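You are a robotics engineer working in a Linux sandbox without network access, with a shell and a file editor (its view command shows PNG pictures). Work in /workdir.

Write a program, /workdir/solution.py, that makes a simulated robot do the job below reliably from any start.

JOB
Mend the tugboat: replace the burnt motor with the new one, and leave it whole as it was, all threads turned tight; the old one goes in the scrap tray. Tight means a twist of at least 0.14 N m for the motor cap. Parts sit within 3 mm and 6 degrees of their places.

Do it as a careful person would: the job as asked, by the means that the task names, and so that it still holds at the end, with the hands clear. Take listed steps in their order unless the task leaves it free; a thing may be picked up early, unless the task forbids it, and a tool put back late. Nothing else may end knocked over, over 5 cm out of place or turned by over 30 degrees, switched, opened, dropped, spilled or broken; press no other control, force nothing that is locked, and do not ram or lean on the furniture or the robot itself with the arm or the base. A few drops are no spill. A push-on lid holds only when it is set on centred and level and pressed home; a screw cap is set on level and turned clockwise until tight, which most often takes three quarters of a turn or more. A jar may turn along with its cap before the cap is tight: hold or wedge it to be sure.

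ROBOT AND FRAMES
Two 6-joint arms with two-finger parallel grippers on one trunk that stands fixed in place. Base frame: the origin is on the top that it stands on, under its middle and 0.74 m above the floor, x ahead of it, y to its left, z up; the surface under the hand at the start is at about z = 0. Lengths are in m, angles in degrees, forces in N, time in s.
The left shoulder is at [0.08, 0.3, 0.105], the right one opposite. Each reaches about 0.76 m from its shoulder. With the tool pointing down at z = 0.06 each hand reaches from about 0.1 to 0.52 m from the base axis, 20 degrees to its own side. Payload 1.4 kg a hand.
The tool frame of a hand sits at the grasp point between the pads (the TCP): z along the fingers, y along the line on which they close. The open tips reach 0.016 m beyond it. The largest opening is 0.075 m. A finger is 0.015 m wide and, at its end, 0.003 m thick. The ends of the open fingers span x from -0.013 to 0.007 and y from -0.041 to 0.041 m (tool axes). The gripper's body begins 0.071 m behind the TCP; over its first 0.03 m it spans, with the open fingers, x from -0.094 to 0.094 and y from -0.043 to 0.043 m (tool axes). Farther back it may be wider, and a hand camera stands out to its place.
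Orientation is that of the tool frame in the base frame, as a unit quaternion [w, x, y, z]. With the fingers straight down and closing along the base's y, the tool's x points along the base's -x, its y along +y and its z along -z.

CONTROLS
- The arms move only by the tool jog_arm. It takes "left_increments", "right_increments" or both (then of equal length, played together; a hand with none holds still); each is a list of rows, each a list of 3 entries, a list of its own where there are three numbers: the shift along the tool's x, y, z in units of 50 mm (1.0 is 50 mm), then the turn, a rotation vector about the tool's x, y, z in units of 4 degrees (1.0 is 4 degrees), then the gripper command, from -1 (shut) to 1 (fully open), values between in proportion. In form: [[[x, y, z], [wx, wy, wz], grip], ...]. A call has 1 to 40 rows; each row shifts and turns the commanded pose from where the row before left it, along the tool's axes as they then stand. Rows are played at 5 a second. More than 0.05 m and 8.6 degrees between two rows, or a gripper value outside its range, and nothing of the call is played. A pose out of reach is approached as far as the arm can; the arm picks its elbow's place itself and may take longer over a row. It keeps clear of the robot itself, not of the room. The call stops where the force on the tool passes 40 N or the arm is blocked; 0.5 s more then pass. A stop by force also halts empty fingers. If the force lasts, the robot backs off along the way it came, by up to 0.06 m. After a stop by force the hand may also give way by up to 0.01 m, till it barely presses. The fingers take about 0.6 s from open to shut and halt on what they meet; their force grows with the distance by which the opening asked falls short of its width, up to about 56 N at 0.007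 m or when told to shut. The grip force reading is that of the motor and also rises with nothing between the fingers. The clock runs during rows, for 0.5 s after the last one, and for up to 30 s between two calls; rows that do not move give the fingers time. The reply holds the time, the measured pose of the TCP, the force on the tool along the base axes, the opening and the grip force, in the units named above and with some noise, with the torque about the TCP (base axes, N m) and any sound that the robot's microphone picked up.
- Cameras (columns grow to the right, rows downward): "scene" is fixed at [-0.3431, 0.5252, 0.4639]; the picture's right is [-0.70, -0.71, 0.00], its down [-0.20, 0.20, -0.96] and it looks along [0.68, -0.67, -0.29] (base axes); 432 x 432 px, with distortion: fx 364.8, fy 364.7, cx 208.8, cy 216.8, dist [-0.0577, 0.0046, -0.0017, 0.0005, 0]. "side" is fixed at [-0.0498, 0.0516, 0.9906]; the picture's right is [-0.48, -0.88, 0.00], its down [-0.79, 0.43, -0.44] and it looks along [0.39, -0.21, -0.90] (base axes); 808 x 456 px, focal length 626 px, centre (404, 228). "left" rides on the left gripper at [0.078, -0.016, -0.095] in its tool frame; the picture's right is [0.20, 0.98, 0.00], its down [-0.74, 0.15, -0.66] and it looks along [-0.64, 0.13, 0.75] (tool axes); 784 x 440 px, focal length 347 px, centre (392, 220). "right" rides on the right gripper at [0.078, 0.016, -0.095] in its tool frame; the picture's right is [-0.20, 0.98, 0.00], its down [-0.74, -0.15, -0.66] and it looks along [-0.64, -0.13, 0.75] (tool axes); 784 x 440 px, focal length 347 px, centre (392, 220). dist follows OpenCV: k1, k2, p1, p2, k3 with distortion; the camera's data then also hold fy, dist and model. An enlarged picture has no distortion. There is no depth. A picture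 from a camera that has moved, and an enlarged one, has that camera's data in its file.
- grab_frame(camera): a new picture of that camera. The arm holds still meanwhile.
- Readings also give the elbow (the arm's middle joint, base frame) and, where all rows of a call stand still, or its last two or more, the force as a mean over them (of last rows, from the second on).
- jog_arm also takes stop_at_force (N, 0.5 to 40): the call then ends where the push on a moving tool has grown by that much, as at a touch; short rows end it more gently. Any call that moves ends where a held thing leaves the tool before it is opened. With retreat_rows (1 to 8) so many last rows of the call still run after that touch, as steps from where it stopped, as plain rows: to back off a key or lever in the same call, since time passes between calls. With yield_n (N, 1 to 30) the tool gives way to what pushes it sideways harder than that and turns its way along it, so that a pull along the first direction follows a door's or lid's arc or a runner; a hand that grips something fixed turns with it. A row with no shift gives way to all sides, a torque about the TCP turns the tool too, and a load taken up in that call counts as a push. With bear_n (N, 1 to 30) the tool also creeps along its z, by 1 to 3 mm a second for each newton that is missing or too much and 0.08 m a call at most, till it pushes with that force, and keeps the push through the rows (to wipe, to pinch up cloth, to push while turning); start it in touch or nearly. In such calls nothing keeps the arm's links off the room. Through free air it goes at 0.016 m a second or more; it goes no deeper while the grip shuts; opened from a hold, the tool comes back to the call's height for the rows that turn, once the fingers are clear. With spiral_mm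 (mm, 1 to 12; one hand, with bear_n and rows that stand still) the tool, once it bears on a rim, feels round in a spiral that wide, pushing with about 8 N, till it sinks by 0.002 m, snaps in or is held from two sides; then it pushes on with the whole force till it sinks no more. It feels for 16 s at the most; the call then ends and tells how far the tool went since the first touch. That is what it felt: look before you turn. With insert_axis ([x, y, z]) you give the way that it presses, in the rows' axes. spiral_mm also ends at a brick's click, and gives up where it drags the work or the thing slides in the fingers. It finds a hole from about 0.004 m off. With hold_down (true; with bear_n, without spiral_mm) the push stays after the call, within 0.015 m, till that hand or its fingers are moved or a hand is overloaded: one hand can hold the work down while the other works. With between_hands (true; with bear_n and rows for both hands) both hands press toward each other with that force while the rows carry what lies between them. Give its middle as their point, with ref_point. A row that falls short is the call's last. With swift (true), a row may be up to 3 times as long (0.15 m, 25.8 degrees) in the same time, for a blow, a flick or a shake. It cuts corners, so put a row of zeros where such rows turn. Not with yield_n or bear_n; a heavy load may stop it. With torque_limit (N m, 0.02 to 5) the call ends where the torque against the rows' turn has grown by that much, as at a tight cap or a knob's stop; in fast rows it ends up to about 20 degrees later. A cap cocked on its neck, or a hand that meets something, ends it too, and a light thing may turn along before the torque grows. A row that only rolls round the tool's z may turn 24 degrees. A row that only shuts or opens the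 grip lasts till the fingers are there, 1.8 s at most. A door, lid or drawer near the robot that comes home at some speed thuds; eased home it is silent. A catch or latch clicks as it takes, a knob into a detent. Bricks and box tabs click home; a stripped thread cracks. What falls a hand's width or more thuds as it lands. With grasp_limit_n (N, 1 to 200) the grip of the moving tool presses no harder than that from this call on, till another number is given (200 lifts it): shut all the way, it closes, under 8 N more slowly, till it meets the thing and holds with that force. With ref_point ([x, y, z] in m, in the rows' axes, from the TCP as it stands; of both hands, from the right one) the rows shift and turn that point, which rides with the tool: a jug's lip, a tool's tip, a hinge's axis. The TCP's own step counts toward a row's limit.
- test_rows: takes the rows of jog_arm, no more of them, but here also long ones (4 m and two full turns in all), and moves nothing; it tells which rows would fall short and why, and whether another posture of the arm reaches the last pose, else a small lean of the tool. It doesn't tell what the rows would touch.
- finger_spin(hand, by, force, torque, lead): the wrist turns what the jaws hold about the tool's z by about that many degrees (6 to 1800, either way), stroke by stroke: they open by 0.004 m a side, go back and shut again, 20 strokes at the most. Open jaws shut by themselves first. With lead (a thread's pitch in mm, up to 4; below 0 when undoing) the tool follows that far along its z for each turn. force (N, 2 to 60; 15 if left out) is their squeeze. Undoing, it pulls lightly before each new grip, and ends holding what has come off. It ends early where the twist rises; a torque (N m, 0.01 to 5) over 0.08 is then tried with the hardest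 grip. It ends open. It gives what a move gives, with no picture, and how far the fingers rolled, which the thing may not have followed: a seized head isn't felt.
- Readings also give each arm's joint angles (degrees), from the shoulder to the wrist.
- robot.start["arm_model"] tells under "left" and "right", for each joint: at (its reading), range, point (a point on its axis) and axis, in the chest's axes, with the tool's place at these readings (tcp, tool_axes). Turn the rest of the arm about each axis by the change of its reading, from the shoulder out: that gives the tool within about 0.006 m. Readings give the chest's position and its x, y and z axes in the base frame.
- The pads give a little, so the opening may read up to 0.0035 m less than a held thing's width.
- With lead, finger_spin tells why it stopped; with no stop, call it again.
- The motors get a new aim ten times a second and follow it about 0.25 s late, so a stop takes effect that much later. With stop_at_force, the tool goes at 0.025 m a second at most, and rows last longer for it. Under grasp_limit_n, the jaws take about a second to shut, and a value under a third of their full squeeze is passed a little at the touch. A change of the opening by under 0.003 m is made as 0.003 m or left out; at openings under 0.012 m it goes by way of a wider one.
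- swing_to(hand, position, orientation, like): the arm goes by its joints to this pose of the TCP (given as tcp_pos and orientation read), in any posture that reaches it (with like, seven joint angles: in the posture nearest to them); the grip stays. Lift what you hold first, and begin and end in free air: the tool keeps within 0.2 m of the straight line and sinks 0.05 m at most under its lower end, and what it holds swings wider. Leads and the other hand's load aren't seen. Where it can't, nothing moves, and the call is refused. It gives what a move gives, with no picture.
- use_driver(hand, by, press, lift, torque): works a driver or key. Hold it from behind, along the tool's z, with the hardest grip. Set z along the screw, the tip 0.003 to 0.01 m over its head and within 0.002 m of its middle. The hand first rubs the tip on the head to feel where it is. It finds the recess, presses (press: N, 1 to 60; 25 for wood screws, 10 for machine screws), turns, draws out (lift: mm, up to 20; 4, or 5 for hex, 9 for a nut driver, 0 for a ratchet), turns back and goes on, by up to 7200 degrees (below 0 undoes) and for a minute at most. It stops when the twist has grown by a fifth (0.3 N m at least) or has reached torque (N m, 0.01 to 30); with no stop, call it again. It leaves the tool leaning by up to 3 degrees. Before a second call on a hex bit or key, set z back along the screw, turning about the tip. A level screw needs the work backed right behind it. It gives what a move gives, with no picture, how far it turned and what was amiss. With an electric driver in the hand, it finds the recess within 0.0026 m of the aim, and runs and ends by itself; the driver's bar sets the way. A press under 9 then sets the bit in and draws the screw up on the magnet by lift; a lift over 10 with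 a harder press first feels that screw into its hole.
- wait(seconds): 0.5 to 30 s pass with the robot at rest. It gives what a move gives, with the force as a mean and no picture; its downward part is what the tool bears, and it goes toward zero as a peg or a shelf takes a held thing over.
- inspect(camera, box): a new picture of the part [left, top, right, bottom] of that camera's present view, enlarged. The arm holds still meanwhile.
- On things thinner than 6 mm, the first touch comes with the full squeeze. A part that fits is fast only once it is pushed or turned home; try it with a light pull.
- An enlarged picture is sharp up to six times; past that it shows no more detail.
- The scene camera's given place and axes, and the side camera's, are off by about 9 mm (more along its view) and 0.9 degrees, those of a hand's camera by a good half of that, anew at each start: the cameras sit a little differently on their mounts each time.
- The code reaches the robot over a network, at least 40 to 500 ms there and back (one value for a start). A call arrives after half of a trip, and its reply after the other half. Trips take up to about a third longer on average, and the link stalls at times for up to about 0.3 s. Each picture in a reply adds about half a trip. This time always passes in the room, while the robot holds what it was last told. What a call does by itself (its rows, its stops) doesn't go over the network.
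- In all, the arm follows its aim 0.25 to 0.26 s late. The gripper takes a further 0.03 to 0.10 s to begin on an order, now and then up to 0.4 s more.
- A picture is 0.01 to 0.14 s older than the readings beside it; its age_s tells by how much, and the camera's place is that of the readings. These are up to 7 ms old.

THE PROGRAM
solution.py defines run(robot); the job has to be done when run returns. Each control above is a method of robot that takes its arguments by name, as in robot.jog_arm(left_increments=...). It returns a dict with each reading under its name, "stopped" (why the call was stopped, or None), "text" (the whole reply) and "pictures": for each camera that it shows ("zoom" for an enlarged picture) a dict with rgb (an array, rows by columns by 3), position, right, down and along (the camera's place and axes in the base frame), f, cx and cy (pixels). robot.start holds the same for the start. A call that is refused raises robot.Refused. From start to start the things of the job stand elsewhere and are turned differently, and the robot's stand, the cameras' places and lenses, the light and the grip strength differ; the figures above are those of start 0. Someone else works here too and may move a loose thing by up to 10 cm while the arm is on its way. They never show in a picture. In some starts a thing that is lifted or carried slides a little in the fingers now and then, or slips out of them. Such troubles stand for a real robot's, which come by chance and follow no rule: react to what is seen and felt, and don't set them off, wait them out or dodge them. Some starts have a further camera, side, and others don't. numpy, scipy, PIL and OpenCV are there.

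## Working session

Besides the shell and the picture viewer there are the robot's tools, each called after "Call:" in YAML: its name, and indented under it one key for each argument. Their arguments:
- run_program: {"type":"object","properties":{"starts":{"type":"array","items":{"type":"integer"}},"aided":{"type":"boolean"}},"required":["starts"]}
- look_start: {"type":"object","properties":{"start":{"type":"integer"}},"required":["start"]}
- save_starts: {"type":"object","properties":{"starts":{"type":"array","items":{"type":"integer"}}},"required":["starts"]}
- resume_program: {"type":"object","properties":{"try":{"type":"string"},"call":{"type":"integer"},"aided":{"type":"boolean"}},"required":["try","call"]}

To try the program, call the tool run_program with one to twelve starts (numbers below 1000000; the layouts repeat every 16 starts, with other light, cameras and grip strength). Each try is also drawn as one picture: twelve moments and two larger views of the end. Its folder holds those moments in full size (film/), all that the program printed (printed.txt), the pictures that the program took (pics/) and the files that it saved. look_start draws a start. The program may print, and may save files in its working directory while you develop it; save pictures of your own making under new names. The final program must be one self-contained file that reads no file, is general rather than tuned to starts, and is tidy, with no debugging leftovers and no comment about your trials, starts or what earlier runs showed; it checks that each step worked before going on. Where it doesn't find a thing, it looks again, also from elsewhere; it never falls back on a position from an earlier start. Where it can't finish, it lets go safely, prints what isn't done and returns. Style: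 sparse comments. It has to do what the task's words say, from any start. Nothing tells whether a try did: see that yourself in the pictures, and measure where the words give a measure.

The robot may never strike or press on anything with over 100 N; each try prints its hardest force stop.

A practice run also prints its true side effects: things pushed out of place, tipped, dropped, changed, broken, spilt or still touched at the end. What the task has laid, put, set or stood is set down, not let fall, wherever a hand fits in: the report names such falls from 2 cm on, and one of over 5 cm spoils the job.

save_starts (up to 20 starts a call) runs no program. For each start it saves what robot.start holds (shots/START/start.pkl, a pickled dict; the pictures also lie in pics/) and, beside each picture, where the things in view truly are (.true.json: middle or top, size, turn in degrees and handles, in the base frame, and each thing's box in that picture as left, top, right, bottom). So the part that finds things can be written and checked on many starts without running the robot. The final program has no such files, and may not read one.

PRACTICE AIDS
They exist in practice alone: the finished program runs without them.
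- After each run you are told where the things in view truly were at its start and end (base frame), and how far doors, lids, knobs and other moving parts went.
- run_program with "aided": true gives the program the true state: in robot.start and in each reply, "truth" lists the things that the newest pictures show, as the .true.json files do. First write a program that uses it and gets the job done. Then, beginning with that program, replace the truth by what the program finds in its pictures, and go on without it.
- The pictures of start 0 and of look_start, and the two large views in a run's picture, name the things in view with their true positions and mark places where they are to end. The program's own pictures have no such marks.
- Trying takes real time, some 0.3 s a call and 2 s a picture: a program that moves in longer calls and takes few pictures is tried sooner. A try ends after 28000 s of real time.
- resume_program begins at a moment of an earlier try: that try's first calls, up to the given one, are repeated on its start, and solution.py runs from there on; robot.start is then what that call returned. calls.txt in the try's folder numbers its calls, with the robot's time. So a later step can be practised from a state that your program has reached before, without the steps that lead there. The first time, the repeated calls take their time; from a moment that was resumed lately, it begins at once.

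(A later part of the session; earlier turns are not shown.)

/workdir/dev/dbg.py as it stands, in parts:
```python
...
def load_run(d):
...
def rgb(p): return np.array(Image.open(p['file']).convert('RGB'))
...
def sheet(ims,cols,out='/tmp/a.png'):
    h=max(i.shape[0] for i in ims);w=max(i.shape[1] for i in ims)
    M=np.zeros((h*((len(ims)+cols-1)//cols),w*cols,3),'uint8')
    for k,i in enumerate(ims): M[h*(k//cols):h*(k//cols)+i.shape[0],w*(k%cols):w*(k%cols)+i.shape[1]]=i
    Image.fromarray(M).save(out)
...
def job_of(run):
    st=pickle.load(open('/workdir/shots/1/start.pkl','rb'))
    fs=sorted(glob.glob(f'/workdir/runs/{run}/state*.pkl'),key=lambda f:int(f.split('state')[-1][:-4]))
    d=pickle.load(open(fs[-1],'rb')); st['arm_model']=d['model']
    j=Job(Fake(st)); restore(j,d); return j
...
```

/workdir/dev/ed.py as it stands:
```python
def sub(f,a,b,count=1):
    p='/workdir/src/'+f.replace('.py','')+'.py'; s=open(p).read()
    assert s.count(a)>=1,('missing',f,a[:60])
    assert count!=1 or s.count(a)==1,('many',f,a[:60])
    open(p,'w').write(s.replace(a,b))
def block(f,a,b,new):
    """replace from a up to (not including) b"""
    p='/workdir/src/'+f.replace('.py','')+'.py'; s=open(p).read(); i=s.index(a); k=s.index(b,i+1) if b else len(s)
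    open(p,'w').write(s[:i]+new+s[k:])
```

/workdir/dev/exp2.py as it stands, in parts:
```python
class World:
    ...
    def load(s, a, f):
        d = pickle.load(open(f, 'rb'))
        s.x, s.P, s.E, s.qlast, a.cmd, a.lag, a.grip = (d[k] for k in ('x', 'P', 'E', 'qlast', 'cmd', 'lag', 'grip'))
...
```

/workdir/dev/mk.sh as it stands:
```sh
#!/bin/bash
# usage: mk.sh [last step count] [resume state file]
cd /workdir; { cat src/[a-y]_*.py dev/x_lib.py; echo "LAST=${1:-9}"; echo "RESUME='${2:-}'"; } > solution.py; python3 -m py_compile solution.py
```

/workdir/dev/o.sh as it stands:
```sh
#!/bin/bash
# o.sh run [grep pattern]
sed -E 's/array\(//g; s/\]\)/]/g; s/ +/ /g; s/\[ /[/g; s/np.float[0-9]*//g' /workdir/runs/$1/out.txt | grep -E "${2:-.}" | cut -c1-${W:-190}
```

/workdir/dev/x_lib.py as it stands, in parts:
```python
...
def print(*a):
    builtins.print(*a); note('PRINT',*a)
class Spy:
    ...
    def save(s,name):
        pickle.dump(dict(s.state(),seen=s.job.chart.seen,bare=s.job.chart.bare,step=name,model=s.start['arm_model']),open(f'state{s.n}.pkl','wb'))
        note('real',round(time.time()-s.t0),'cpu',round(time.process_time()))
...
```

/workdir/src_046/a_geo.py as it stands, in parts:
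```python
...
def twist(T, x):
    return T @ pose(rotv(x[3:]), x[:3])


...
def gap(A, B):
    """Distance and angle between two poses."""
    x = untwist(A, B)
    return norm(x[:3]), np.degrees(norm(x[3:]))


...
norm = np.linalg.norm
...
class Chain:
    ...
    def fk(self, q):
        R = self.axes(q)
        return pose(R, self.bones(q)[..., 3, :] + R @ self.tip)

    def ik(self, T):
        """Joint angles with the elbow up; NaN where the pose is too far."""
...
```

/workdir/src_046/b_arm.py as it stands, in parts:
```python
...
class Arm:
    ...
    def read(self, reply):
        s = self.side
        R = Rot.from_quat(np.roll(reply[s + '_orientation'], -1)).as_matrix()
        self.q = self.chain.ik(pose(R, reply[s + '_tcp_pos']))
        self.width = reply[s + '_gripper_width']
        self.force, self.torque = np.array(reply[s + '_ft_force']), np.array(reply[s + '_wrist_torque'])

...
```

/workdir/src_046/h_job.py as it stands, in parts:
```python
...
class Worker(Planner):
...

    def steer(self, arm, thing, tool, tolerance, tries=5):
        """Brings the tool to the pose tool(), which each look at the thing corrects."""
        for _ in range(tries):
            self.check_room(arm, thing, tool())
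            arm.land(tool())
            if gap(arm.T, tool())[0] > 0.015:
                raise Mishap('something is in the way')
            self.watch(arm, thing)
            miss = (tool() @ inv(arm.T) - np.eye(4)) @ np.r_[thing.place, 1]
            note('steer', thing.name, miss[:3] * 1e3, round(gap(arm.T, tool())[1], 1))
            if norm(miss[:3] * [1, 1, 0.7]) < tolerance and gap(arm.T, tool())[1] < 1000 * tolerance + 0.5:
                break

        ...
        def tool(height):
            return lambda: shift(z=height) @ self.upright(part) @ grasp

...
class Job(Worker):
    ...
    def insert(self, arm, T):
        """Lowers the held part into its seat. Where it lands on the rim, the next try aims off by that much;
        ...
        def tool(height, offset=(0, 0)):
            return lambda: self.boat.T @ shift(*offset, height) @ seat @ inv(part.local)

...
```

```bash
cd /workdir; cat > dev/m2.py <<'E'
import sys; exec(open('/workdir/dev/dbg.py').read())
rows=[]
for d in sorted(glob.glob('/workdir/runs/04[06]_start*')):
    run=os.path.basename(d)
    log=pickle.load(open(d+'/log.pkl','rb')); j=job_of(run); state=None; prev=None; mine=[]
    for l in log:
        if l['state']: state=l['state']
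        if l['name']=='jog_arm':
            side='right' if 'right_increments' in l['kw'] else 'left'; arm=j.arms[side=='left']; inc=l['kw'][side+'_increments']
            ok=False
            if state and len(inc) in (6,7,8) and 'grasp_limit_n' not in l['kw'] and np.abs(inc[-1][0]).max()>0:
                s=state['arms'][side=='left']; T=arm.chain.fk(s['aim'])
                for r in inc: T=twist(T,np.r_[np.array(r[0])*0.05,np.radians(np.array(r[1])*4)])
                arm.read(l['r']); at=arm.chain.ik(T); miss=at-arm.q
                if norm(arm.force)<6:
                    ok=True; mine.append(np.r_[miss,prev if prev is not None else [np.nan]*6,at-s['q'],s['lag']]); prev=miss
            if not ok: prev=None
            state=None
    m=np.array(mine); rows+=mine
    print(run,len(m),'mean',m[:,:6].mean(0),'sd',m[:,:6].std(0),'lag',m[-1,18:])
m=np.array(rows); np.save('/tmp/miss.npy',m); k=~np.isnan(m[:,6])
print('sd',m[:,:6].std(0),'auto',[round(np.corrcoef(m[k,i],m[k,6+i])[0,1],2) for i in range(6)])
print('corr step',[round(np.corrcoef(m[:,i],np.clip(m[:,12+i],-1,1))[0,1],2) for i in range(6)])
E
OMP_NUM_THREADS=1 python3 dev/m2.py
```

```text
040_start80 41 mean [ 0.04  0.04  0.01 -0.02  0.03  0.02] sd [0.16 0.45 0.29 0.28 0.18 0.21] lag [0.74 1.07 0.78 1.35 1.35 1.09]
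040_start81 38 mean [ 0.01  0.02 -0.02  0.04  0.01  0.06] sd [0.13 0.21 0.27 0.26 0.15 0.18] lag [0.56 1.12 1.07 1.33 1.12 0.73]
040_start83 34 mean [ 0.03 -0.09 -0.03  0.04  0.05  0.02] sd [0.12 0.36 0.42 0.3  0.15 0.19] lag [0.42 1.29 1.16 1.43 1.   0.72]
040_start85 44 mean [ 0.02  0.02 -0.02  0.02 -0.01  0.02] sd [0.14 0.27 0.33 0.31 0.14 0.23] lag [0.55 1.11 1.06 1.41 1.04 0.83]
040_start86 63 mean [ 0.02  0.02 -0.05  0.09  0.04  0.03] sd [0.17 0.27 0.55 0.35 0.14 0.19] lag [0.57 0.84 1.26 1.32 1.23 1.  ]
040_start87 46 mean [-0.01 -0.03  0.04 -0.03  0.06 -0.01] sd [0.13 0.3  0.3  0.3  0.19 0.22] lag [0.48 1.31 0.95 1.48 1.26 0.88]
040_start88 65 mean [ 0.03 -0.02 -0.06  0.05  0.04  0.05] sd [0.19 0.33 0.45 0.32 0.18 0.25] lag [0.48 0.83 1.17 1.23 1.3  1.2 ]
040_start90 82 mean [ 0.03 -0.02 -0.12  0.15 -0.    0.02] sd [0.18 0.25 0.51 0.38 0.19 0.25] lag [0.41 1.09 1.14 1.51 1.07 0.81]
040_start95 60 mean [ 0.02 -0.02 -0.05  0.05  0.03  0.02] sd [0.14 0.26 0.45 0.24 0.14 0.2 ] lag [0.62 1.28 1.04 1.55 1.25 1.01]
040_start98 19 mean [ 0.04 -0.02  0.09 -0.09  0.01 -0.  ] sd [0.15 0.28 0.35 0.31 0.28 0.22] lag [0.48 0.71 1.07 1.41 1.3  0.78]
046_start100 50 mean [ 0.03  0.06 -0.11  0.06  0.05  0.03] sd [0.13 0.33 0.41 0.38 0.2  0.2 ] lag [0.59 1.21 0.92 1.3  1.17 0.89]
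046_start101 85 mean [-0.01 -0.02 -0.04  0.03  0.01  0.  ] sd [0.18 0.25 0.53 0.31 0.17 0.25] lag [0.58 1.18 0.88 1.27 1.13 0.82]
046_start102 47 mean [ 0.    0.01 -0.07  0.08  0.04  0.02] sd [0.12 0.23 0.35 0.21 0.15 0.19] lag [0.52 1.28 1.04 1.31 1.32 1.22]
046_start103 42 mean [-0.01 -0.   -0.07 -0.    0.04  0.01] sd [0.12 0.25 0.3  0.28 0.16 0.22] lag [0.45 1.22 1.24 1.73 1.3  0.91]
046_start104 45 mean [ 0.05  0.09  0.08 -0.13  0.13  0.05] sd [0.25 0.47 0.79 1.08 0.32 0.33] lag [0.45 1.04 1.08 1.38 1.17 1.08]
046_start105 32 mean [ 0.    0.08  0.    0.01 -0.03  0.01] sd [0.14 0.17 0.3  0.26 0.17 0.21] lag [0.51 1.27 0.96 1.36 0.93 1.05]
046_start106 32 mean [ 0.02 -0.09 -0.03  0.04  0.02  0.01] sd [0.11 0.24 0.29 0.25 0.11 0.17] lag [0.44 1.32 1.06 1.48 1.   0.83]
046_start107 53 mean [ 0.01 -0.01 -0.05  0.04  0.03 -0.01] sd [0.11 0.37 0.47 0.3  0.14 0.18] lag [0.5  1.14 0.92 1.27 1.3  1.06]
046_start108 35 mean [ 0.    0.04 -0.   -0.01  0.05  0.02] sd [0.11 0.29 0.41 0.28 0.14 0.15] lag [0.43 1.01 0.92 1.19 1.22 0.73]
046_start109 53 mean [ 0.01  0.02 -0.1   0.11 -0.01 -0.  ] sd [0.13 0.22 0.37 0.32 0.15 0.19] lag [0.42 1.22 0.92 1.2  0.99 0.76]
sd [0.15 0.3  0.45 0.38 0.18 0.22] auto [0.04, 0.18, -0.19, -0.01, -0.01, -0.09]
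corr step [0.03, 0.24, -0.1, -0.05, 0.09, -0.17]
```

```bash
cd /workdir; python3 - <<'E'
import sys; sys.path.insert(0,'dev')
from ed import *
sub('h_job',"def steer(self, arm, thing, tool, tolerance, tries=5):","def steer(self, arm, thing, tool, tolerance, tries=10):")
sub('h_job',"""        for _ in range(tries):
            self.check_room""","""        for limit in tolerance * 1.08 ** np.arange(tries):
            self.check_room""")
sub('h_job',"if norm(miss[:3] * [1, 1, 0.7]) < tolerance and gap(arm.T, tool())[1] < 1000 * tolerance + 0.5:","if norm(miss[:3] * [1, 1, 0.7]) < limit and gap(arm.T, tool())[1] < 1000 * limit + 0.5:")
E
dev/mk.sh; for s in 105 109; do W=170 dev/o.sh 046_start$s | grep -B4 -A8 "PRINT Try"; done
```

```text
[184] STEP screw the cap on tight
[184] real 364 cpu 31
[184] choose cap left 23 0 1.4 0.8 1
[187] unseen cap 0.1 11
[187] PRINT Trying again: the cap is not where it was.
[189] look [0.31 0.22 0. ] left 0.16 [12. -10. 110. 78. 115. -59.]
[191] see boat 0.83 54 [-0. -1.4 -3.8 -10.7 0.7 0.1]
[191] search cap [(0.27, [367., 286.])]
[192] try cap 0.9 93
[192] see cap 0.9 93 [-1.7 -0.7 2.1 3.1 0.9 -0. ]
[192] choose cap left 22 0 1.3 0.7 1
[195] see cap 0.84 91 [-0.3 1.1 -0.8 8.4 1.3 0.2]
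[197] see cap 0.79 85 [-0.2 0.2 -0.2 1.7 -0.2 -0. ]
[208] STEP screw the cap on tight
[208] real 407 cpu 43
[208] choose cap left 21 0 1.4 0.8 1
[211] unseen cap 0.1 10
[211] PRINT Trying again: the cap is not where it was.
[213] look [0.33 0.29 0. ] left 0.23 [-21. -30. 113. 77. 73. 107.]
[215] see boat 0.75 139 [-2.1 0.5 -4. -4.2 7.3 -0.3]
[215] search cap [(0.28, [378., 238.])]
[216] try cap 0.87 90
[216] see cap 0.87 90 [-1.2 0.9 1.6 -0.6 0.4 -0.5]
[216] choose cap left 3 0 2.0 1.4 1
[219] see cap 0.83 90 [-0.2 -0.6 -0.7 -1.4 3.2 -0.2]
[221] see cap 0.79 84 [-0. -0.2 -0.2 0.6 2.3 -0.9]
```

Call:
run_program:
  starts: [110,111,112,113,114,115,116,117,118,119,120,121]

```text
start 110: the program ran to its end; ended at 723 s after 412 calls; force stops 0; side effects: none; picture: runs/047_start110/film.png
truly, at the start (base frame, m): new motor middle [0.211, -0.148, 0.012], turned 101.0 degrees; boat cabin middle [0.297, -0.11, 0.08], turned -90.0 degrees; scrap tray top [0.227, -0.295, 0.004], turned -90.0 degrees; push pin middle [0.357, 0.281, 0.017], turned -90.0 degrees; push pin middle [0.357, 0.335, 0.017], turned -90.0 degrees; drive link middle [0.324, 0.282, 0.017], turned -90.0 degrees; link stand middle [0.337, 0.308, 0.009], turned -90.0 degrees; drive link middle [0.324, 0.336, 0.017], turned -90.0 degrees; drive motor middle [0.244, 0.28, 0.008], turned -94.0 degrees; drive motor middle [0.244, 0.34, 0.008], turned -84.0 degrees; leaflet middle [0.511, -0.12, 0.133], turned -88.0 degrees; scrap tray middle [0.227, -0.295, 0.011], turned -90.0 degrees; leaflet middle [0.531, 0.48, 0.133], turned -90.0 degrees; drive cover middle [0.167, 0.33, 0.006], turned -94.0 degrees; drive cover middle [0.167, 0.24, 0.006], turned -87.0 degrees;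 motor stand middle [0.177, 0.05, 0.006], turned -90.0 degrees
truly, at the end (base frame, m): new motor middle [0.297, -0.11, 0.063], turned -72.0 degrees; motor cap middle [0.297, -0.11, 0.071], turned -79.0 degrees; boat cabin middle [0.297, -0.11, 0.08], turned -90.0 degrees; scrap tray top [0.227, -0.295, 0.004], turned -90.0 degrees; drive motor middle [0.244, 0.28, 0.008], turned -94.0 degrees; drive motor middle [0.244, 0.34, 0.008], turned -84.0 degrees; scrap tray middle [0.227, -0.295, 0.011], turned -90.0 degrees; drive cover middle [0.167, 0.33, 0.006], turned -94.0 degrees; drive cover middle [0.167, 0.24, 0.006], turned -87.0 degrees; drive link middle [0.324, 0.282, 0.017], turned -90.0 degrees; drive link middle [0.324, 0.336, 0.017], turned -90.0 degrees; push pin middle [0.357, 0.281, 0.017], turned -90.0 degrees; link stand middle [0.337, 0.308, 0.009], turned -90.0 degrees; push pin middle [0.357, 0.335, 0.017], turned -90.0 degrees; motor stand middle [0.177, 0.05, 0.006], turned -90.0 degrees; leaflet middle [0.511, -0.12, 0.133], turned -88.0 degrees
The tugboat is mended.

start 111: the program ran to its end; ended at 620 s after 336 calls; force stops 0; side effects: none; picture: runs/047_start111/film.png
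truly, at the start (base frame, m): new motor middle [0.281, 0.055, 0.018], turned -50.0 degrees; boat cabin middle [0.397, 0.09, 0.08], turned -90.0 degrees; scrap tray top [0.327, -0.095, 0.004], turned -90.0 degrees; motor stand middle [0.277, 0.25, 0.006], turned -90.0 degrees; drive link middle [0.424, 0.482, 0.017], turned -90.0 degrees; push pin middle [0.457, 0.481, 0.017], turned -90.0 degrees; drive motor middle [0.344, 0.48, 0.008], turned -94.0 degrees; drive cover middle [0.267, 0.44, 0.006], turned -87.0 degrees; scrap tray middle [0.327, -0.095, 0.011], turned -90.0 degrees; link stand middle [0.437, 0.508, 0.009], turned -90.0 degrees; drive link middle [0.424, 0.536, 0.017], turned -90.0 degrees; push pin middle [0.457, 0.535, 0.017], turned -90.0 degrees; drive motor middle [0.344, 0.54, 0.008], turned -84.0 degrees; drive cover middle [0.267, 0.53, 0.006], turned -94.0 degrees; leaflet middle [0.615, -0.048, 0.133], turned -91.0 degrees; leaflet middle [0.631, 0.68, 0.133], turned -90.0 degrees
truly, at the end (base frame, m): new motor middle [0.397, 0.09, 0.063], turned -81.0 degrees; motor cap middle [0.397, 0.09, 0.071], turned 9.0 degrees; boat cabin middle [0.397, 0.09, 0.08], turned -90.0 degrees; burnt motor middle [0.326, -0.101, 0.022], turned -166.0 degrees; scrap tray top [0.327, -0.095, 0.004], turned -90.0 degrees; motor stand middle [0.277, 0.25, 0.006], turned -90.0 degrees; drive cover middle [0.267, 0.44, 0.006], turned -87.0 degrees; drive motor middle [0.344, 0.48, 0.008], turned -94.0 degrees; drive cover middle [0.267, 0.53, 0.006], turned -94.0 degrees; scrap tray middle [0.327, -0.095, 0.011], turned -90.0 degrees; drive link middle [0.424, 0.482, 0.017], turned -90.0 degrees; drive motor middle [0.344, 0.54, 0.008], turned -84.0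 degrees; push pin middle [0.457, 0.481, 0.017], turned -90.0 degrees; link stand middle [0.437, 0.508, 0.009], turned -90.0 degrees; drive link middle [0.424, 0.536, 0.017], turned -90.0 degrees; push pin middle [0.457, 0.535, 0.017], turned -90.0 degrees
The tugboat is mended.

start 112: the program ran to its end; ended at 666 s after 401 calls; force stops 0; side effects: none; picture: runs/047_start112/film.png
truly, at the start (base frame, m): new motor middle [0.337, 0.005, 0.012], turned -49.0 degrees; boat cabin middle [0.297, -0.16, 0.08], turned -90.0 degrees; scrap tray top [0.227, -0.345, 0.004], turned -90.0 degrees; push pin middle [0.357, 0.285, 0.017], turned -90.0 degrees; push pin middle [0.357, 0.231, 0.017], turned -90.0 degrees; drive link middle [0.324, 0.286, 0.017], turned -90.0 degrees; link stand middle [0.337, 0.258, 0.009], turned -90.0 degrees; drive link middle [0.324, 0.232, 0.017], turned -90.0 degrees; leaflet middle [0.507, -0.14, 0.133], turned -86.0 degrees; leaflet middle [0.531, 0.43, 0.133], turned -90.0 degrees; drive motor middle [0.244, 0.29, 0.008], turned -84.0 degrees; drive motor middle [0.244, 0.23, 0.008], turned -94.0 degrees; scrap tray middle [0.227, -0.345, 0.011], turned -90.0 degrees; drive cover middle [0.167, 0.28, 0.006], turned -94.0 degrees; drive cover middle [0.167, 0.19, 0.006], turned -87.0 degrees; motor stand middle [0.177, 0.0, 0.006], turned -90.0 degrees
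truly, at the end (base frame, m): new motor middle [0.297, -0.16, 0.063], turned 176.0 degrees; motor cap middle [0.297, -0.16, 0.071], turned -12.0 degrees; boat cabin middle [0.297, -0.16, 0.08], turned -90.0 degrees; burnt motor middle [0.229, -0.345, 0.022], turned -90.0 degrees; scrap tray top [0.227, -0.345, 0.004], turned -90.0 degrees; drive motor middle [0.244, 0.29, 0.008], turned -84.0 degrees; drive cover middle [0.167, 0.28, 0.006], turned -94.0 degrees; scrap tray middle [0.227, -0.345, 0.011], turned -90.0 degrees; drive motor middle [0.244, 0.23, 0.008], turned -94.0 degrees; drive link middle [0.324, 0.286, 0.017], turned -90.0 degrees; drive link middle [0.324, 0.232, 0.017], turned -90.0 degrees; drive cover middle [0.167, 0.19, 0.006], turned -87.0 degrees; link stand middle [0.337, 0.258, 0.009], turned -90.0 degrees; leaflet middle [0.507, -0.14, 0.133], turned -86.0 degrees; leaflet middle [0.531, 0.43, 0.133], turned -90.0 degrees; motor stand middle [0.177, 0.0, 0.006], turned -90.0 degrees
The tugboat is mended.

start 113: the program ran to its end; ended at 671 s after 364 calls; force stops 0; side effects: none; picture: runs/047_start113/film.png
truly, at the start (base frame, m): new motor middle [0.138, -0.001, 0.012], turned -52.0 degrees; boat cabin middle [0.297, -0.11, 0.08], turned -90.0 degrees; scrap tray top [0.194, -0.107, 0.004], turned 93.0 degrees; push pin middle [0.357, 0.281, 0.017], turned -90.0 degrees; push pin middle [0.357, 0.335, 0.017], turned -90.0 degrees; drive link middle [0.324, 0.282, 0.017], turned -90.0 degrees; link stand middle [0.337, 0.308, 0.009], turned -90.0 degrees; drive link middle [0.324, 0.336, 0.017], turned -90.0 degrees; drive motor middle [0.244, 0.28, 0.008], turned -94.0 degrees; drive motor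 middle [0.244, 0.34, 0.008], turned -84.0 degrees; leaflet middle [0.531, 0.48, 0.133], turned -90.0 degrees; drive cover middle [0.167, 0.33, 0.006], turned -94.0 degrees; drive cover middle [0.167, 0.24, 0.006], turned -87.0 degrees; scrap tray middle [0.194, -0.107, 0.011], turned 93.0 degrees; leaflet middle [0.516, -0.015, 0.133], turned -92.0 degrees; motor stand middle [0.177, 0.05, 0.006], turned -90.0 degrees
truly, at the end (base frame, m): new motor middle [0.297, -0.11, 0.063], turned -178.0 degrees; motor cap middle [0.297, -0.11, 0.071], turned -2.0 degrees; boat cabin middle [0.297, -0.11, 0.08], turned -90.0 degrees; burnt motor middle [0.193, -0.103, 0.022], turned -12.0 degrees; scrap tray top [0.194, -0.107, 0.004], turned 93.0 degrees; drive motor middle [0.244, 0.28, 0.008], turned -94.0 degrees; drive motor middle [0.244, 0.34, 0.008], turned -84.0 degrees; drive cover middle [0.167, 0.33, 0.006], turned -94.0 degrees; drive cover middle [0.167, 0.24, 0.006], turned -87.0 degrees; drive link middle [0.324, 0.282, 0.017], turned -90.0 degrees; drive link middle [0.324, 0.336, 0.017], turned -90.0 degrees; link stand middle [0.337, 0.308, 0.009], turned -90.0 degrees; push pin middle [0.357, 0.335, 0.017], turned -90.0 degrees; scrap tray middle [0.194, -0.107, 0.011], turned 93.0 degrees; motor stand middle [0.177, 0.05, 0.006], turned -90.0 degrees; leaflet middle [0.531, 0.48, 0.133], turned -90.0 degrees
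The tugboat is mended.

start 114: the program ran to its end; ended at 659 s after 354 calls; force stops 0; side effects: none; picture: runs/047_start114/film.png
truly, at the start (base frame, m): new motor middle [0.073, 0.104, 0.018], turned 86.0 degrees; boat cabin middle [0.217, 0.132, 0.08], turned -45.0 degrees; scrap tray top [0.298, -0.048, 0.004], turned -45.0 degrees; leaflet middle [0.394, 0.237, 0.133], turned -57.0 degrees; scrap tray middle [0.298, -0.048, 0.011], turned -45.0 degrees
truly, at the end (base frame, m): new motor middle [0.217, 0.132, 0.063], turned 149.0 degrees; motor cap middle [0.217, 0.132, 0.071], turned -22.0 degrees; boat cabin middle [0.217, 0.132, 0.08], turned -45.0 degrees; burnt motor middle [0.297, -0.05, 0.022], turned -90.0 degrees; scrap tray top [0.298, -0.048, 0.004], turned -45.0 degrees; leaflet middle [0.394, 0.237, 0.133], turned -57.0 degrees; motor stand middle [0.019, 0.161, 0.006], turned -45.0 degrees; scrap tray middle [0.298, -0.048, 0.011], turned -45.0 degrees; push pin middle [-0.017, 0.451, 0.017], turned -45.0 degrees; drive link middle [-0.041, 0.428, 0.017], turned -45.0 degrees; link stand middle [-0.05, 0.456, 0.009], turned -45.0 degrees; drive motor middle [-0.096, 0.371, 0.008], turned -49.0 degrees; push pin middle [-0.055, 0.489, 0.017], turned -45.0 degrees; drive link middle [-0.079, 0.467, 0.017], turned -45.0 degrees; drive cover middle [-0.123, 0.287, 0.006], turned -42.0 degrees; drive motor middle [-0.138, 0.413, 0.008], turned -39.0 degrees
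The tugboat is mended.

start 115: the program ran to its end; ended at 802 s after 394 calls; force stops 0; side effects: none; picture: runs/047_start115/film.png
truly, at the start (base frame, m): new motor middle [0.328, 0.027, 0.018], turned -168.0 degrees; boat cabin middle [0.397, 0.09, 0.08], turned -90.0 degrees; scrap tray top [0.327, -0.095, 0.004], turned -90.0 degrees; motor stand middle [0.277, 0.25, 0.006], turned -90.0 degrees; drive link middle [0.424, 0.482, 0.017], turned -90.0 degrees; push pin middle [0.457, 0.481, 0.017], turned -90.0 degrees; drive motor middle [0.344, 0.48, 0.008], turned -94.0 degrees; drive cover middle [0.267, 0.44, 0.006], turned -87.0 degrees; scrap tray middle [0.327, -0.095, 0.011], turned -90.0 degrees; link stand middle [0.437, 0.508, 0.009], turned -90.0 degrees; drive link middle [0.424, 0.536, 0.017], turned -90.0 degrees; push pin middle [0.457, 0.535, 0.017], turned -90.0 degrees; leaflet middle [0.599, 0.0, 0.133], turned -92.0 degrees; leaflet middle [0.631, 0.68, 0.133], turned -90.0 degrees
truly, at the end (base frame, m): new motor middle [0.397, 0.09, 0.063], turned -168.0 degrees; motor cap middle [0.397, 0.09, 0.071], turned 9.0 degrees; boat cabin middle [0.397, 0.09, 0.08], turned -90.0 degrees; burnt motor middle [0.332, -0.096, 0.022], turned -150.0 degrees; scrap tray top [0.327, -0.095, 0.004], turned -90.0 degrees; motor stand middle [0.277, 0.25, 0.006], turned -90.0 degrees; drive cover middle [0.267, 0.44, 0.006], turned -87.0 degrees; drive motor middle [0.344, 0.48, 0.008], turned -94.0 degrees; scrap tray middle [0.327, -0.095, 0.011], turned -90.0 degrees; drive link middle [0.424, 0.482, 0.017], turned -90.0 degrees; link stand middle [0.437, 0.508, 0.009], turned -90.0 degrees; drive link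 middle [0.424, 0.536, 0.017], turned -90.0 degrees
The tugboat is mended.

start 116: the program ran to its end; ended at 744 s after 433 calls; force stops 0; side effects: none; picture: runs/047_start116/film.png
truly, at the start (base frame, m): new motor middle [0.169, 0.207, 0.018], turned 82.0 degrees; boat cabin middle [0.397, -0.01, 0.08], turned -90.0 degrees; scrap tray top [0.327, -0.195, 0.004], turned -90.0 degrees; drive link middle [0.424, 0.382, 0.017], turned -90.0 degrees; push pin middle [0.457, 0.381, 0.017], turned -90.0 degrees; drive motor middle [0.344, 0.38, 0.008], turned -94.0 degrees; link stand middle [0.437, 0.408, 0.009], turned -90.0 degrees; scrap tray middle [0.327, -0.195, 0.011], turned -90.0 degrees; drive cover middle [0.267, 0.34, 0.006], turned -87.0 degrees; drive link middle [0.424, 0.436, 0.017], turned -90.0 degrees; push pin middle [0.457, 0.435, 0.017], turned -90.0 degrees; drive motor middle [0.344, 0.44, 0.008], turned -84.0 degrees; motor stand middle [0.277, 0.15, 0.006], turned -90.0 degrees; drive cover middle [0.267, 0.43, 0.006], turned -94.0 degrees; leaflet middle [0.611, 0.058, 0.133], turned -88.0 degrees; leaflet middle [0.631, 0.58, 0.133], turned -90.0 degrees
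truly, at the end (base frame, m): new motor middle [0.397, -0.01, 0.063], turned -54.0 degrees; motor cap middle [0.397, -0.01, 0.071], turned -66.0 degrees; boat cabin middle [0.397, -0.01, 0.08], turned -90.0 degrees; burnt motor middle [0.331, -0.197, 0.022], turned -134.0 degrees; scrap tray top [0.327, -0.195, 0.004], turned -90.0 degrees; drive cover middle [0.267, 0.34, 0.006], turned -87.0 degrees; drive cover middle [0.267, 0.43, 0.006], turned -94.0 degrees; scrap tray middle [0.327, -0.195, 0.011], turned -90.0 degrees; drive motor middle [0.344, 0.38, 0.008], turned -94.0 degrees; motor stand middle [0.277, 0.15, 0.006], turned -90.0 degrees; drive motor middle [0.344, 0.44, 0.008], turned -84.0 degrees; drive link middle [0.424, 0.382, 0.017], turned -90.0 degrees; drive link middle [0.424, 0.436, 0.017], turned -90.0 degrees; push pin middle [0.457, 0.381, 0.017], turned -90.0 degrees; link stand middle [0.437, 0.408, 0.009], turned -90.0 degrees; push pin middle [0.457, 0.435, 0.017], turned -90.0 degrees
Trying again: the fingers missed the burnt motor.
The tugboat is mended.

start 117: the program ran to its end; ended at 883 s after 409 calls; force stops 0; side effects: none; picture: runs/047_start117/film.png
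truly, at the start (base frame, m): new motor middle [0.116, 0.103, 0.018], turned 30.0 degrees; boat cabin middle [0.347, 0.04, 0.08], turned -90.0 degrees; scrap tray top [0.277, -0.145, 0.004], turned -90.0 degrees; push pin middle [0.407, 0.431, 0.017], turned -90.0 degrees; drive link middle [0.374, 0.432, 0.017], turned -90.0 degrees; link stand middle [0.387, 0.458, 0.009], turned -90.0 degrees; drive motor middle [0.294, 0.43, 0.008], turned -94.0 degrees; push pin middle [0.407, 0.485, 0.017], turned -90.0 degrees; leaflet middle [0.536, 0.119, 0.133], turned -81.0 degrees; drive link middle [0.374, 0.486, 0.017], turned -90.0 degrees; scrap tray middle [0.277, -0.145, 0.011], turned -90.0 degrees; motor stand middle [0.227, 0.2, 0.006], turned -90.0 degrees; drive cover middle [0.217, 0.39, 0.006], turned -87.0 degrees; drive motor middle [0.294, 0.49, 0.008], turned -84.0 degrees; drive cover middle [0.217, 0.48, 0.006], turned -94.0 degrees; leaflet middle [0.581, 0.63, 0.133], turned -90.0 degrees
truly, at the end (base frame, m): new motor middle [0.347, 0.04, 0.063], turned 78.0 degrees; motor cap middle [0.347, 0.04, 0.071], turned -83.0 degrees; boat cabin middle [0.347, 0.04, 0.08], turned -90.0 degrees; burnt motor middle [0.279, -0.146, 0.022], turned -150.0 degrees; scrap tray top [0.28, -0.143, 0.004], turned -90.0 degrees; drive cover middle [0.217, 0.39, 0.006], turned -87.0 degrees; motor stand middle [0.227, 0.2, 0.006], turned -90.0 degrees; drive motor middle [0.294, 0.43, 0.008], turned -94.0 degrees; scrap tray middle [0.28, -0.143, 0.011], turned -90.0 degrees; drive cover middle [0.217, 0.48, 0.006], turned -94.0 degrees; drive link middle [0.374, 0.432, 0.017], turned -90.0 degrees; drive motor middle [0.294, 0.49, 0.008], turned -84.0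 degrees; drive link middle [0.374, 0.486, 0.017], turned -90.0 degrees; link stand middle [0.387, 0.458, 0.009], turned -90.0 degrees; leaflet middle [0.536, 0.119, 0.133], turned -81.0 degrees
The tugboat is mended.

start 118: the program ran to its end; ended at 836 s after 426 calls; force stops 0; side effects: none; picture: runs/047_start118/film.png
truly, at the start (base frame, m): new motor middle [0.307, 0.181, 0.018], turned 24.0 degrees; boat cabin middle [0.297, -0.01, 0.08], turned -90.0 degrees; scrap tray top [0.227, -0.195, 0.004], turned -90.0 degrees; push pin middle [0.357, 0.381, 0.017], turned -90.0 degrees; drive link middle [0.324, 0.382, 0.017], turned -90.0 degrees; scrap tray middle [0.227, -0.195, 0.011], turned -90.0 degrees; link stand middle [0.337, 0.408, 0.009], turned -90.0 degrees; push pin middle [0.357, 0.435, 0.017], turned -90.0 degrees; drive link middle [0.324, 0.436, 0.017], turned -90.0 degrees; drive motor middle [0.244, 0.38, 0.008], turned -94.0 degrees; leaflet middle [0.482, -0.136, 0.133], turned -100.0 degrees; drive motor middle [0.244, 0.44, 0.008], turned -84.0 degrees; drive cover middle [0.167, 0.34, 0.006], turned -87.0 degrees; motor stand middle [0.177, 0.15, 0.006], turned -90.0 degrees; drive cover middle [0.167, 0.43, 0.006], turned -94.0 degrees; leaflet middle [0.531, 0.58, 0.133], turned -90.0 degrees
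truly, at the end (base frame, m): new motor middle [0.297, -0.01, 0.063], turned 134.0 degrees; motor cap middle [0.297, -0.01, 0.071], turned -60.0 degrees; boat cabin middle [0.297, -0.01, 0.08], turned -90.0 degrees; burnt motor middle [0.227, -0.198, 0.022], turned -164.0 degrees; scrap tray top [0.227, -0.195, 0.004], turned -90.0 degrees; drive cover middle [0.167, 0.34, 0.006], turned -87.0 degrees; drive motor middle [0.244, 0.38, 0.008], turned -94.0 degrees; scrap tray middle [0.227, -0.195, 0.011], turned -90.0 degrees; drive link middle [0.324, 0.382, 0.017], turned -90.0 degrees; drive cover middle [0.167, 0.43, 0.006], turned -94.0 degrees; drive motor middle [0.244, 0.44, 0.008], turned -84.0 degrees; drive link middle [0.324, 0.436, 0.017], turned -90.0 degrees; motor stand middle [0.177, 0.15, 0.006], turned -90.0 degrees; link stand middle [0.337, 0.408, 0.009], turned -90.0 degrees; leaflet middle [0.482, -0.136, 0.133], turned -100.0 degrees; leaflet middle [0.531, 0.58, 0.133], turned -90.0 degrees
Trying again: the new motor is not where it was.
The tugboat is mended.

start 119: the program ran to its end; ended at 798 s after 454 calls; force stops 0; side effects: none; picture: runs/047_start119/film.png
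truly, at the start (base frame, m): new motor middle [0.391, 0.028, 0.012], turned 91.0 degrees; boat cabin middle [0.297, 0.04, 0.08], turned -90.0 degrees; scrap tray top [0.227, -0.145, 0.004], turned -90.0 degrees; push pin middle [0.357, 0.431, 0.017], turned -90.0 degrees; drive link middle [0.324, 0.432, 0.017], turned -90.0 degrees; link stand middle [0.337, 0.458, 0.009], turned -90.0 degrees; push pin middle [0.357, 0.485, 0.017], turned -90.0 degrees; drive link middle [0.324, 0.486, 0.017], turned -90.0 degrees; scrap tray middle [0.227, -0.145, 0.011], turned -90.0 degrees; leaflet middle [0.508, 0.057, 0.133], turned -94.0 degrees; motor stand middle [0.177, 0.2, 0.006], turned -90.0 degrees; drive cover middle [0.167, 0.39, 0.006], turned -87.0 degrees; drive motor middle [0.244, 0.49, 0.008], turned -84.0 degrees; drive cover middle [0.167, 0.48, 0.006], turned -94.0 degrees; leaflet middle [0.531, 0.63, 0.133], turned -90.0 degrees
truly, at the end (base frame, m): new motor middle [0.297, 0.04, 0.063], turned -96.0 degrees; motor cap middle [0.297, 0.04, 0.071], turned -36.0 degrees; boat cabin middle [0.297, 0.04, 0.08], turned -90.0 degrees; burnt motor middle [0.23, -0.146, 0.022], turned -167.0 degrees; scrap tray top [0.228, -0.144, 0.004], turned -90.0 degrees; drive cover middle [0.167, 0.39, 0.006], turned -87.0 degrees; motor stand middle [0.177, 0.2, 0.006], turned -90.0 degrees; scrap tray middle [0.228, -0.144, 0.011], turned -90.0 degrees; drive cover middle [0.167, 0.48, 0.006], turned -94.0 degrees; drive motor middle [0.244, 0.49, 0.008], turned -84.0 degrees; link stand middle [0.337, 0.458, 0.009], turned -90.0 degrees; leaflet middle [0.512, 0.058, 0.133], turned -93.0 degrees
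The tugboat is mended.

start 120: the program ran to its end; ended at 807 s after 425 calls; force stops 0; side effects: none; picture: runs/047_start120/film.png
truly, at the start (base frame, m): new motor middle [0.082, 0.009, 0.018], turned 37.0 degrees; boat cabin middle [0.247, 0.04, 0.08], turned -90.0 degrees; scrap tray top [0.177, -0.145, 0.004], turned -90.0 degrees; push pin middle [0.307, 0.431, 0.017], turned -90.0 degrees; drive link middle [0.274, 0.432, 0.017], turned -90.0 degrees; link stand middle [0.287, 0.458, 0.009], turned -90.0 degrees; drive link middle [0.274, 0.486, 0.017], turned -90.0 degrees; drive motor middle [0.194, 0.43, 0.008], turned -94.0 degrees; scrap tray middle [0.177, -0.145, 0.011], turned -90.0 degrees; leaflet middle [0.484, -0.01, 0.133], turned -87.0 degrees; drive motor middle [0.194, 0.49, 0.008], turned -84.0 degrees; motor stand middle [0.127, 0.2, 0.006], turned -90.0 degrees; drive cover middle [0.117, 0.39, 0.006], turned -87.0 degrees; leaflet middle [0.481, 0.63, 0.133], turned -90.0 degrees; drive cover middle [0.117, 0.48, 0.006], turned -94.0 degrees
truly, at the end (base frame, m): new motor middle [0.247, 0.04, 0.063], turned 20.0 degrees; motor cap middle [0.247, 0.04, 0.071], turned -37.0 degrees; boat cabin middle [0.247, 0.04, 0.08], turned -90.0 degrees; burnt motor middle [0.176, -0.145, 0.022], turned -105.0 degrees; scrap tray top [0.177, -0.145, 0.004], turned -90.0 degrees; drive link middle [0.274, 0.432, 0.017], turned -90.0 degrees; drive motor middle [0.194, 0.43, 0.008], turned -94.0 degrees; drive cover middle [0.117, 0.39, 0.006], turned -87.0 degrees; push pin middle [0.307, 0.431, 0.017], turned -90.0 degrees; motor stand middle [0.127, 0.2, 0.006], turned -90.0 degrees; link stand middle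 [0.287, 0.458, 0.009], turned -90.0 degrees; scrap tray middle [0.177, -0.145, 0.011], turned -90.0 degrees; drive link middle [0.274, 0.486, 0.017], turned -90.0 degrees; drive motor middle [0.194, 0.49, 0.008], turned -84.0 degrees; drive cover middle [0.117, 0.48, 0.006], turned -94.0 degrees; leaflet middle [0.484, -0.01, 0.133], turned -87.0 degrees
Trying again: the hand would meet the robot.
Trying again: the hand would meet the robot.
Trying again: the hand would meet the robot.
Trying again: the hand would meet the robot.
Trying again: the hand would meet the robot.
Trying again: the hand would meet the robot.
Trying again: the hand would meet the robot.
The tugboat is mended.

start 121: the program ran to its end; ended at 594 s after 356 calls; force stops 0; side effects: none; picture: runs/047_start121/film.png
truly, at the start (base frame, m): new motor middle [0.278, 0.133, 0.018], turned 121.0 degrees; boat cabin middle [0.347, 0.04, 0.08], turned -90.0 degrees; scrap tray top [0.277, -0.145, 0.004], turned -90.0 degrees; push pin middle [0.407, 0.431, 0.017], turned -90.0 degrees; drive link middle [0.374, 0.432, 0.017], turned -90.0 degrees; link stand middle [0.387, 0.458, 0.009], turned -90.0 degrees; push pin middle [0.407, 0.485, 0.017], turned -90.0 degrees; drive link middle [0.374, 0.486, 0.017], turned -90.0 degrees; motor stand middle [0.227, 0.2, 0.006], turned -90.0 degrees; scrap tray middle [0.277, -0.145, 0.011], turned -90.0 degrees; drive cover middle [0.217, 0.39, 0.006], turned -87.0 degrees; leaflet middle [0.554, 0.078, 0.133], turned -90.0 degrees; drive cover middle [0.217, 0.48, 0.006], turned -94.0 degrees; leaflet middle [0.581, 0.63, 0.133], turned -90.0 degrees
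truly, at the end (base frame, m): new motor middle [0.347, 0.04, 0.063], turned 122.0 degrees; motor cap middle [0.347, 0.04, 0.071], turned -69.0 degrees; boat cabin middle [0.347, 0.04, 0.08], turned -90.0 degrees; burnt motor middle [0.284, -0.143, 0.022], turned -151.0 degrees; scrap tray top [0.277, -0.145, 0.004], turned -90.0 degrees; drive cover middle [0.217, 0.39, 0.006], turned -87.0 degrees; motor stand middle [0.227, 0.2, 0.006], turned -90.0 degrees; scrap tray middle [0.277, -0.145, 0.011], turned -90.0 degrees; drive cover middle [0.217, 0.48, 0.006], turned -94.0 degrees; drive link middle [0.374, 0.486, 0.017], turned -90.0 degrees; link stand middle [0.387, 0.458, 0.009], turned -90.0 degrees; leaflet middle [0.554, 0.078, 0.133], turned -90.0 degrees
The tugboat is mended.
```

View /workdir/runs/047_start110/film.png

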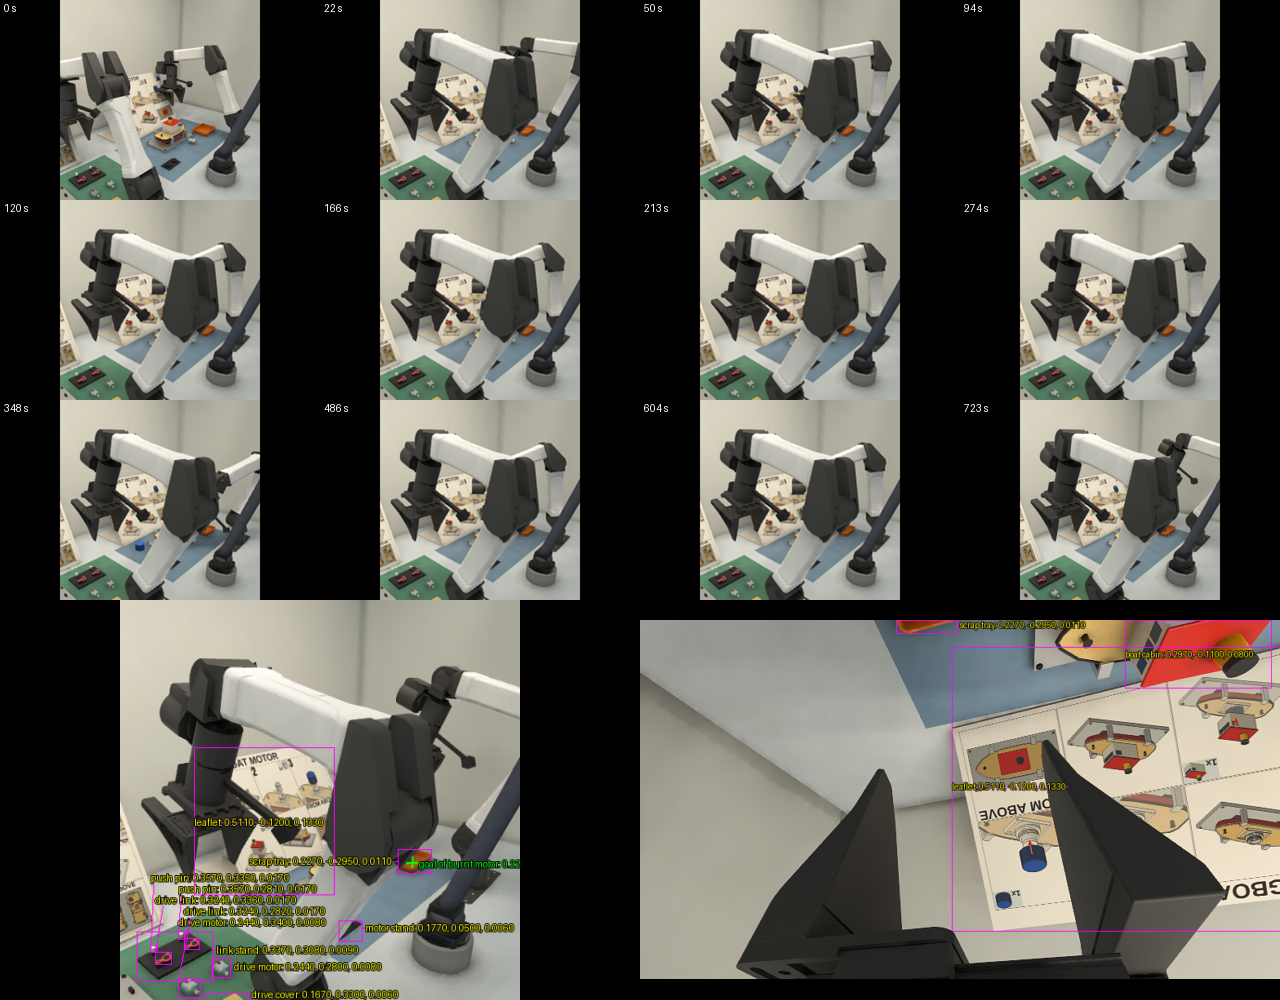

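```bash
cd /workdir; W=200 dev/o.sh 047_start120 'choose|robot:|STEP put the new|target' | sed -n '/put the new/,$p' | head -30; W=200 dev/o.sh 046_start104 'choose|robot:|STEP put the new|target' | sed -n '/put the new/,$p' | head -12; W=170 dev/o.sh 047_start116 | grep -B16 "PRINT Try"; W=170 dev/o.sh 047_start110 'set|burnt' | tail -4
```

```text
[154] STEP put the new motor in
[154] choose new motor right 10 0 8.9 8.0 1
[161] robot: right hand out of reach, approached as far as the arm can: row 4 (row 4: the arm would meet the robot's body; short by 0.01 m and 3.0 degrees)
[163] choose new motor left 15 13 10.6 9.5 1
[170] robot: left hand out of reach, approached as far as the arm can: row 1 (row 1: the arm would meet the robot's body; short by 0.004 m and 0.0 degrees)
[172] choose new motor right 22 4 11.9 9.3 1
[179] robot: right hand out of reach, approached as far as the arm can: row 1 (row 1: the arm would meet the robot's body; short by 0.004 m and 1.0 degrees)
[181] choose new motor left 2 4 12.4 9.1 1
[186] robot: left hand out of reach, approached as far as the arm can: row 4 (row 4: the arm would meet the robot's body; short by 0.009 m and 1.0 degrees)
[188] choose new motor right 10 0 20.4 19.3 1
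[195] robot: right hand out of reach, approached as far as the arm can: row 4 (row 4: the arm would meet the robot's body; short by 0.012 m and 4.0 degrees)
[197] choose new motor right 22 3 15.4 13.8 1
[205] robot: right hand out of reach, approached as far as the arm can: row 1 (row 1: the arm would meet the robot's body; short by 0.01 m and 1.0 degrees)
[207] choose new motor right 9 0 15.7 14.6 1
[216] robot: right hand out of reach, approached as far as the arm can: row 1 (row 1: the arm would meet the robot's body; short by 0.005 m and 1.0 degrees)
[218] choose new motor right 23 4 15.2 12.2 1
[229] target new motor 3.0 [240.3 36.51 45.4 ]
[254] choose cap left 23 2 1.8 1.0 1
[265] target cap 1.0 [240.49 36.35 56. ]
[382] choose cabin right 0 6 1.8 0.6 1
[393] target cabin 1.5 [239.03 36.94 44. ]
[419] robot: heard: snap
[164] STEP put the new motor in
[164] choose new motor right 10 0 8.9 8.0 1
[171] robot: right hand out of reach, approached as far as the arm can: row 2 (row 2: the arm would meet the robot's body; short by 0.005 m and 0.0 degrees)
[173] choose new motor left 2 4 10.3 7.8 1
[180] robot: left hand out of reach, approached as far as the arm can: row 1 (row 1: the arm would meet the robot's body; short by 0.007 m and 1.0 degrees)
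[182] choose new motor right 22 4 14.0 11.4 1
[197] target new motor 2.7 [241.12 36.86 45.4 ]
[219] choose cap left 0 2 1.8 1.0 1
[232] target cap 1.0 [241.08 36.55 56. ]
[364] choose cabin right 0 6 1.7 0.6 1
[375] target cabin 1.4 [239.59 37.28 44. ]
[397] robot: heard: snap
[150] choose burnt motor right 9 2 1.1 0.8 25
[153] see boat 0.81 440 [0.5 0.8 -0.3 1.2 2. -6.1]
[154] measure burnt motor 0.77 93 [-0.3 0.5 -1.1 -10.3 -6.5 -0.4]
[156] see boat 0.8 527 [-0.4 -0.7 0.3 1.7 -1. 0.5]
[157] measure burnt motor 0.73 89 [-0.1 0.2 -0. 1. -0.9 0.1]
[157] steer burnt motor [1.09 2.34 4.19] 0.7
[159] see boat 0.8 516 [-0.5 -0.6 -0. -1.2 0.3 1.6]
[160] measure burnt motor 0.72 86 [-0.1 0.1 -0.1 -1.4 -0.9 0.3]
[160] steer burnt motor [0.16 1.11 2.14] 0.4
[162] see boat 0.79 532 [-0.3 -0.3 0.6 1.1 -0.2 -1.2]
[163] measure burnt motor 0.74 90 [-0. 0. 0.3 0.9 1.6 -0.1]
[163] steer burnt motor [-0.51 0.03 4.33] 0.4
[165] see boat 0.79 529 [-0.1 0.5 0.1 0.4 2.2 -1. ]
[166] measure burnt motor 0.74 89 [-0.1 0.1 -0. 0.7 1.9 -0.1]
[166] steer burnt motor [0.49 0.73 1.69] 0.4
[167] clasp burnt motor 0.0305 0.0242
[169] PRINT Trying again: the fingers missed the burnt motor.
[168] target burnt motor 0.8 [222.23 -295.49 4.3 ]
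[171] measure burnt motor 0.91 148 [0.2 0. -0.2 0. -4.6 0.3]
[173] set burnt motor [-0.13 0.45 3.21 -3.17 14.97 -2.61] [2.3 2. 9.3]
[176] see burnt motor 0.91 186 [-0.5 -0.6 2.9 3.4 4.3 2.7]
```

```bash
cd /workdir; cat dev/at.sh; cat > dev/pic.py <<'E'
import sys; exec(open('/workdir/dev/dbg.py').read())
ims=[]
for a in sys.argv[1:]:
    run,ns=a.split(':'); log,out=load_run(run)
    for n in ns.split(','):
        ims+=[cv2.resize(rgb(p),(600,337),interpolation=cv2.INTER_AREA) for l,_,p in out if l['n']==int(n)]
sheet(ims,min(len(ims),2))
E
python3 dev/pic.py 047_start110:176 047_start120:160; grep -l test_rows dev/*.py
```

```text
#!/bin/bash
# at.sh run call snippetfile : dev solution that restores the logged state at that picture call and runs the snippet
cd /workdir; dev/mk.sh; cat >> solution.py <<EOF
def run(robot):
    global _G
    import glob
    g=_G=Spy(robot); R='/workdir/runs/$1'
    d=pickle.load(open(sorted(glob.glob(R+'/state*.pkl'))[-1],'rb')); g.start['arm_model']=d['model']
    g.start['pictures']=pickle.load(open('/workdir/shots/1/start.pkl','rb'))['pictures']
    log=pickle.load(open(R+'/log.pkl','rb')); N=$2
    g.start.update([l['r'] for l in log if l['n']<=N and 'left_tcp_pos' in l['r']][-1],pictures=g.start['pictures'])
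    self=g.job=_Job(g); restore(self,d); restore(self,[l['state'] for l in log if l['n']==N][0]); arm=self.busy
    def show(tag):
        self.watch(arm,part); t=[v for k,v in g.truth.items() if part.name in k][0]
        print(tag,round(part.height*1e3,1),apply(inv(self.boat.T),part.T[:3,3])[:2]*1e3,arm.force,t['centre'],t['tilt'])
$(sed 's/^/    /' $3)
    pickle.dump(g.log,open('log.pkl','wb'))
EOF
python3 -m py_compile solution.py
dev/e3.py
dev/e30.py
```

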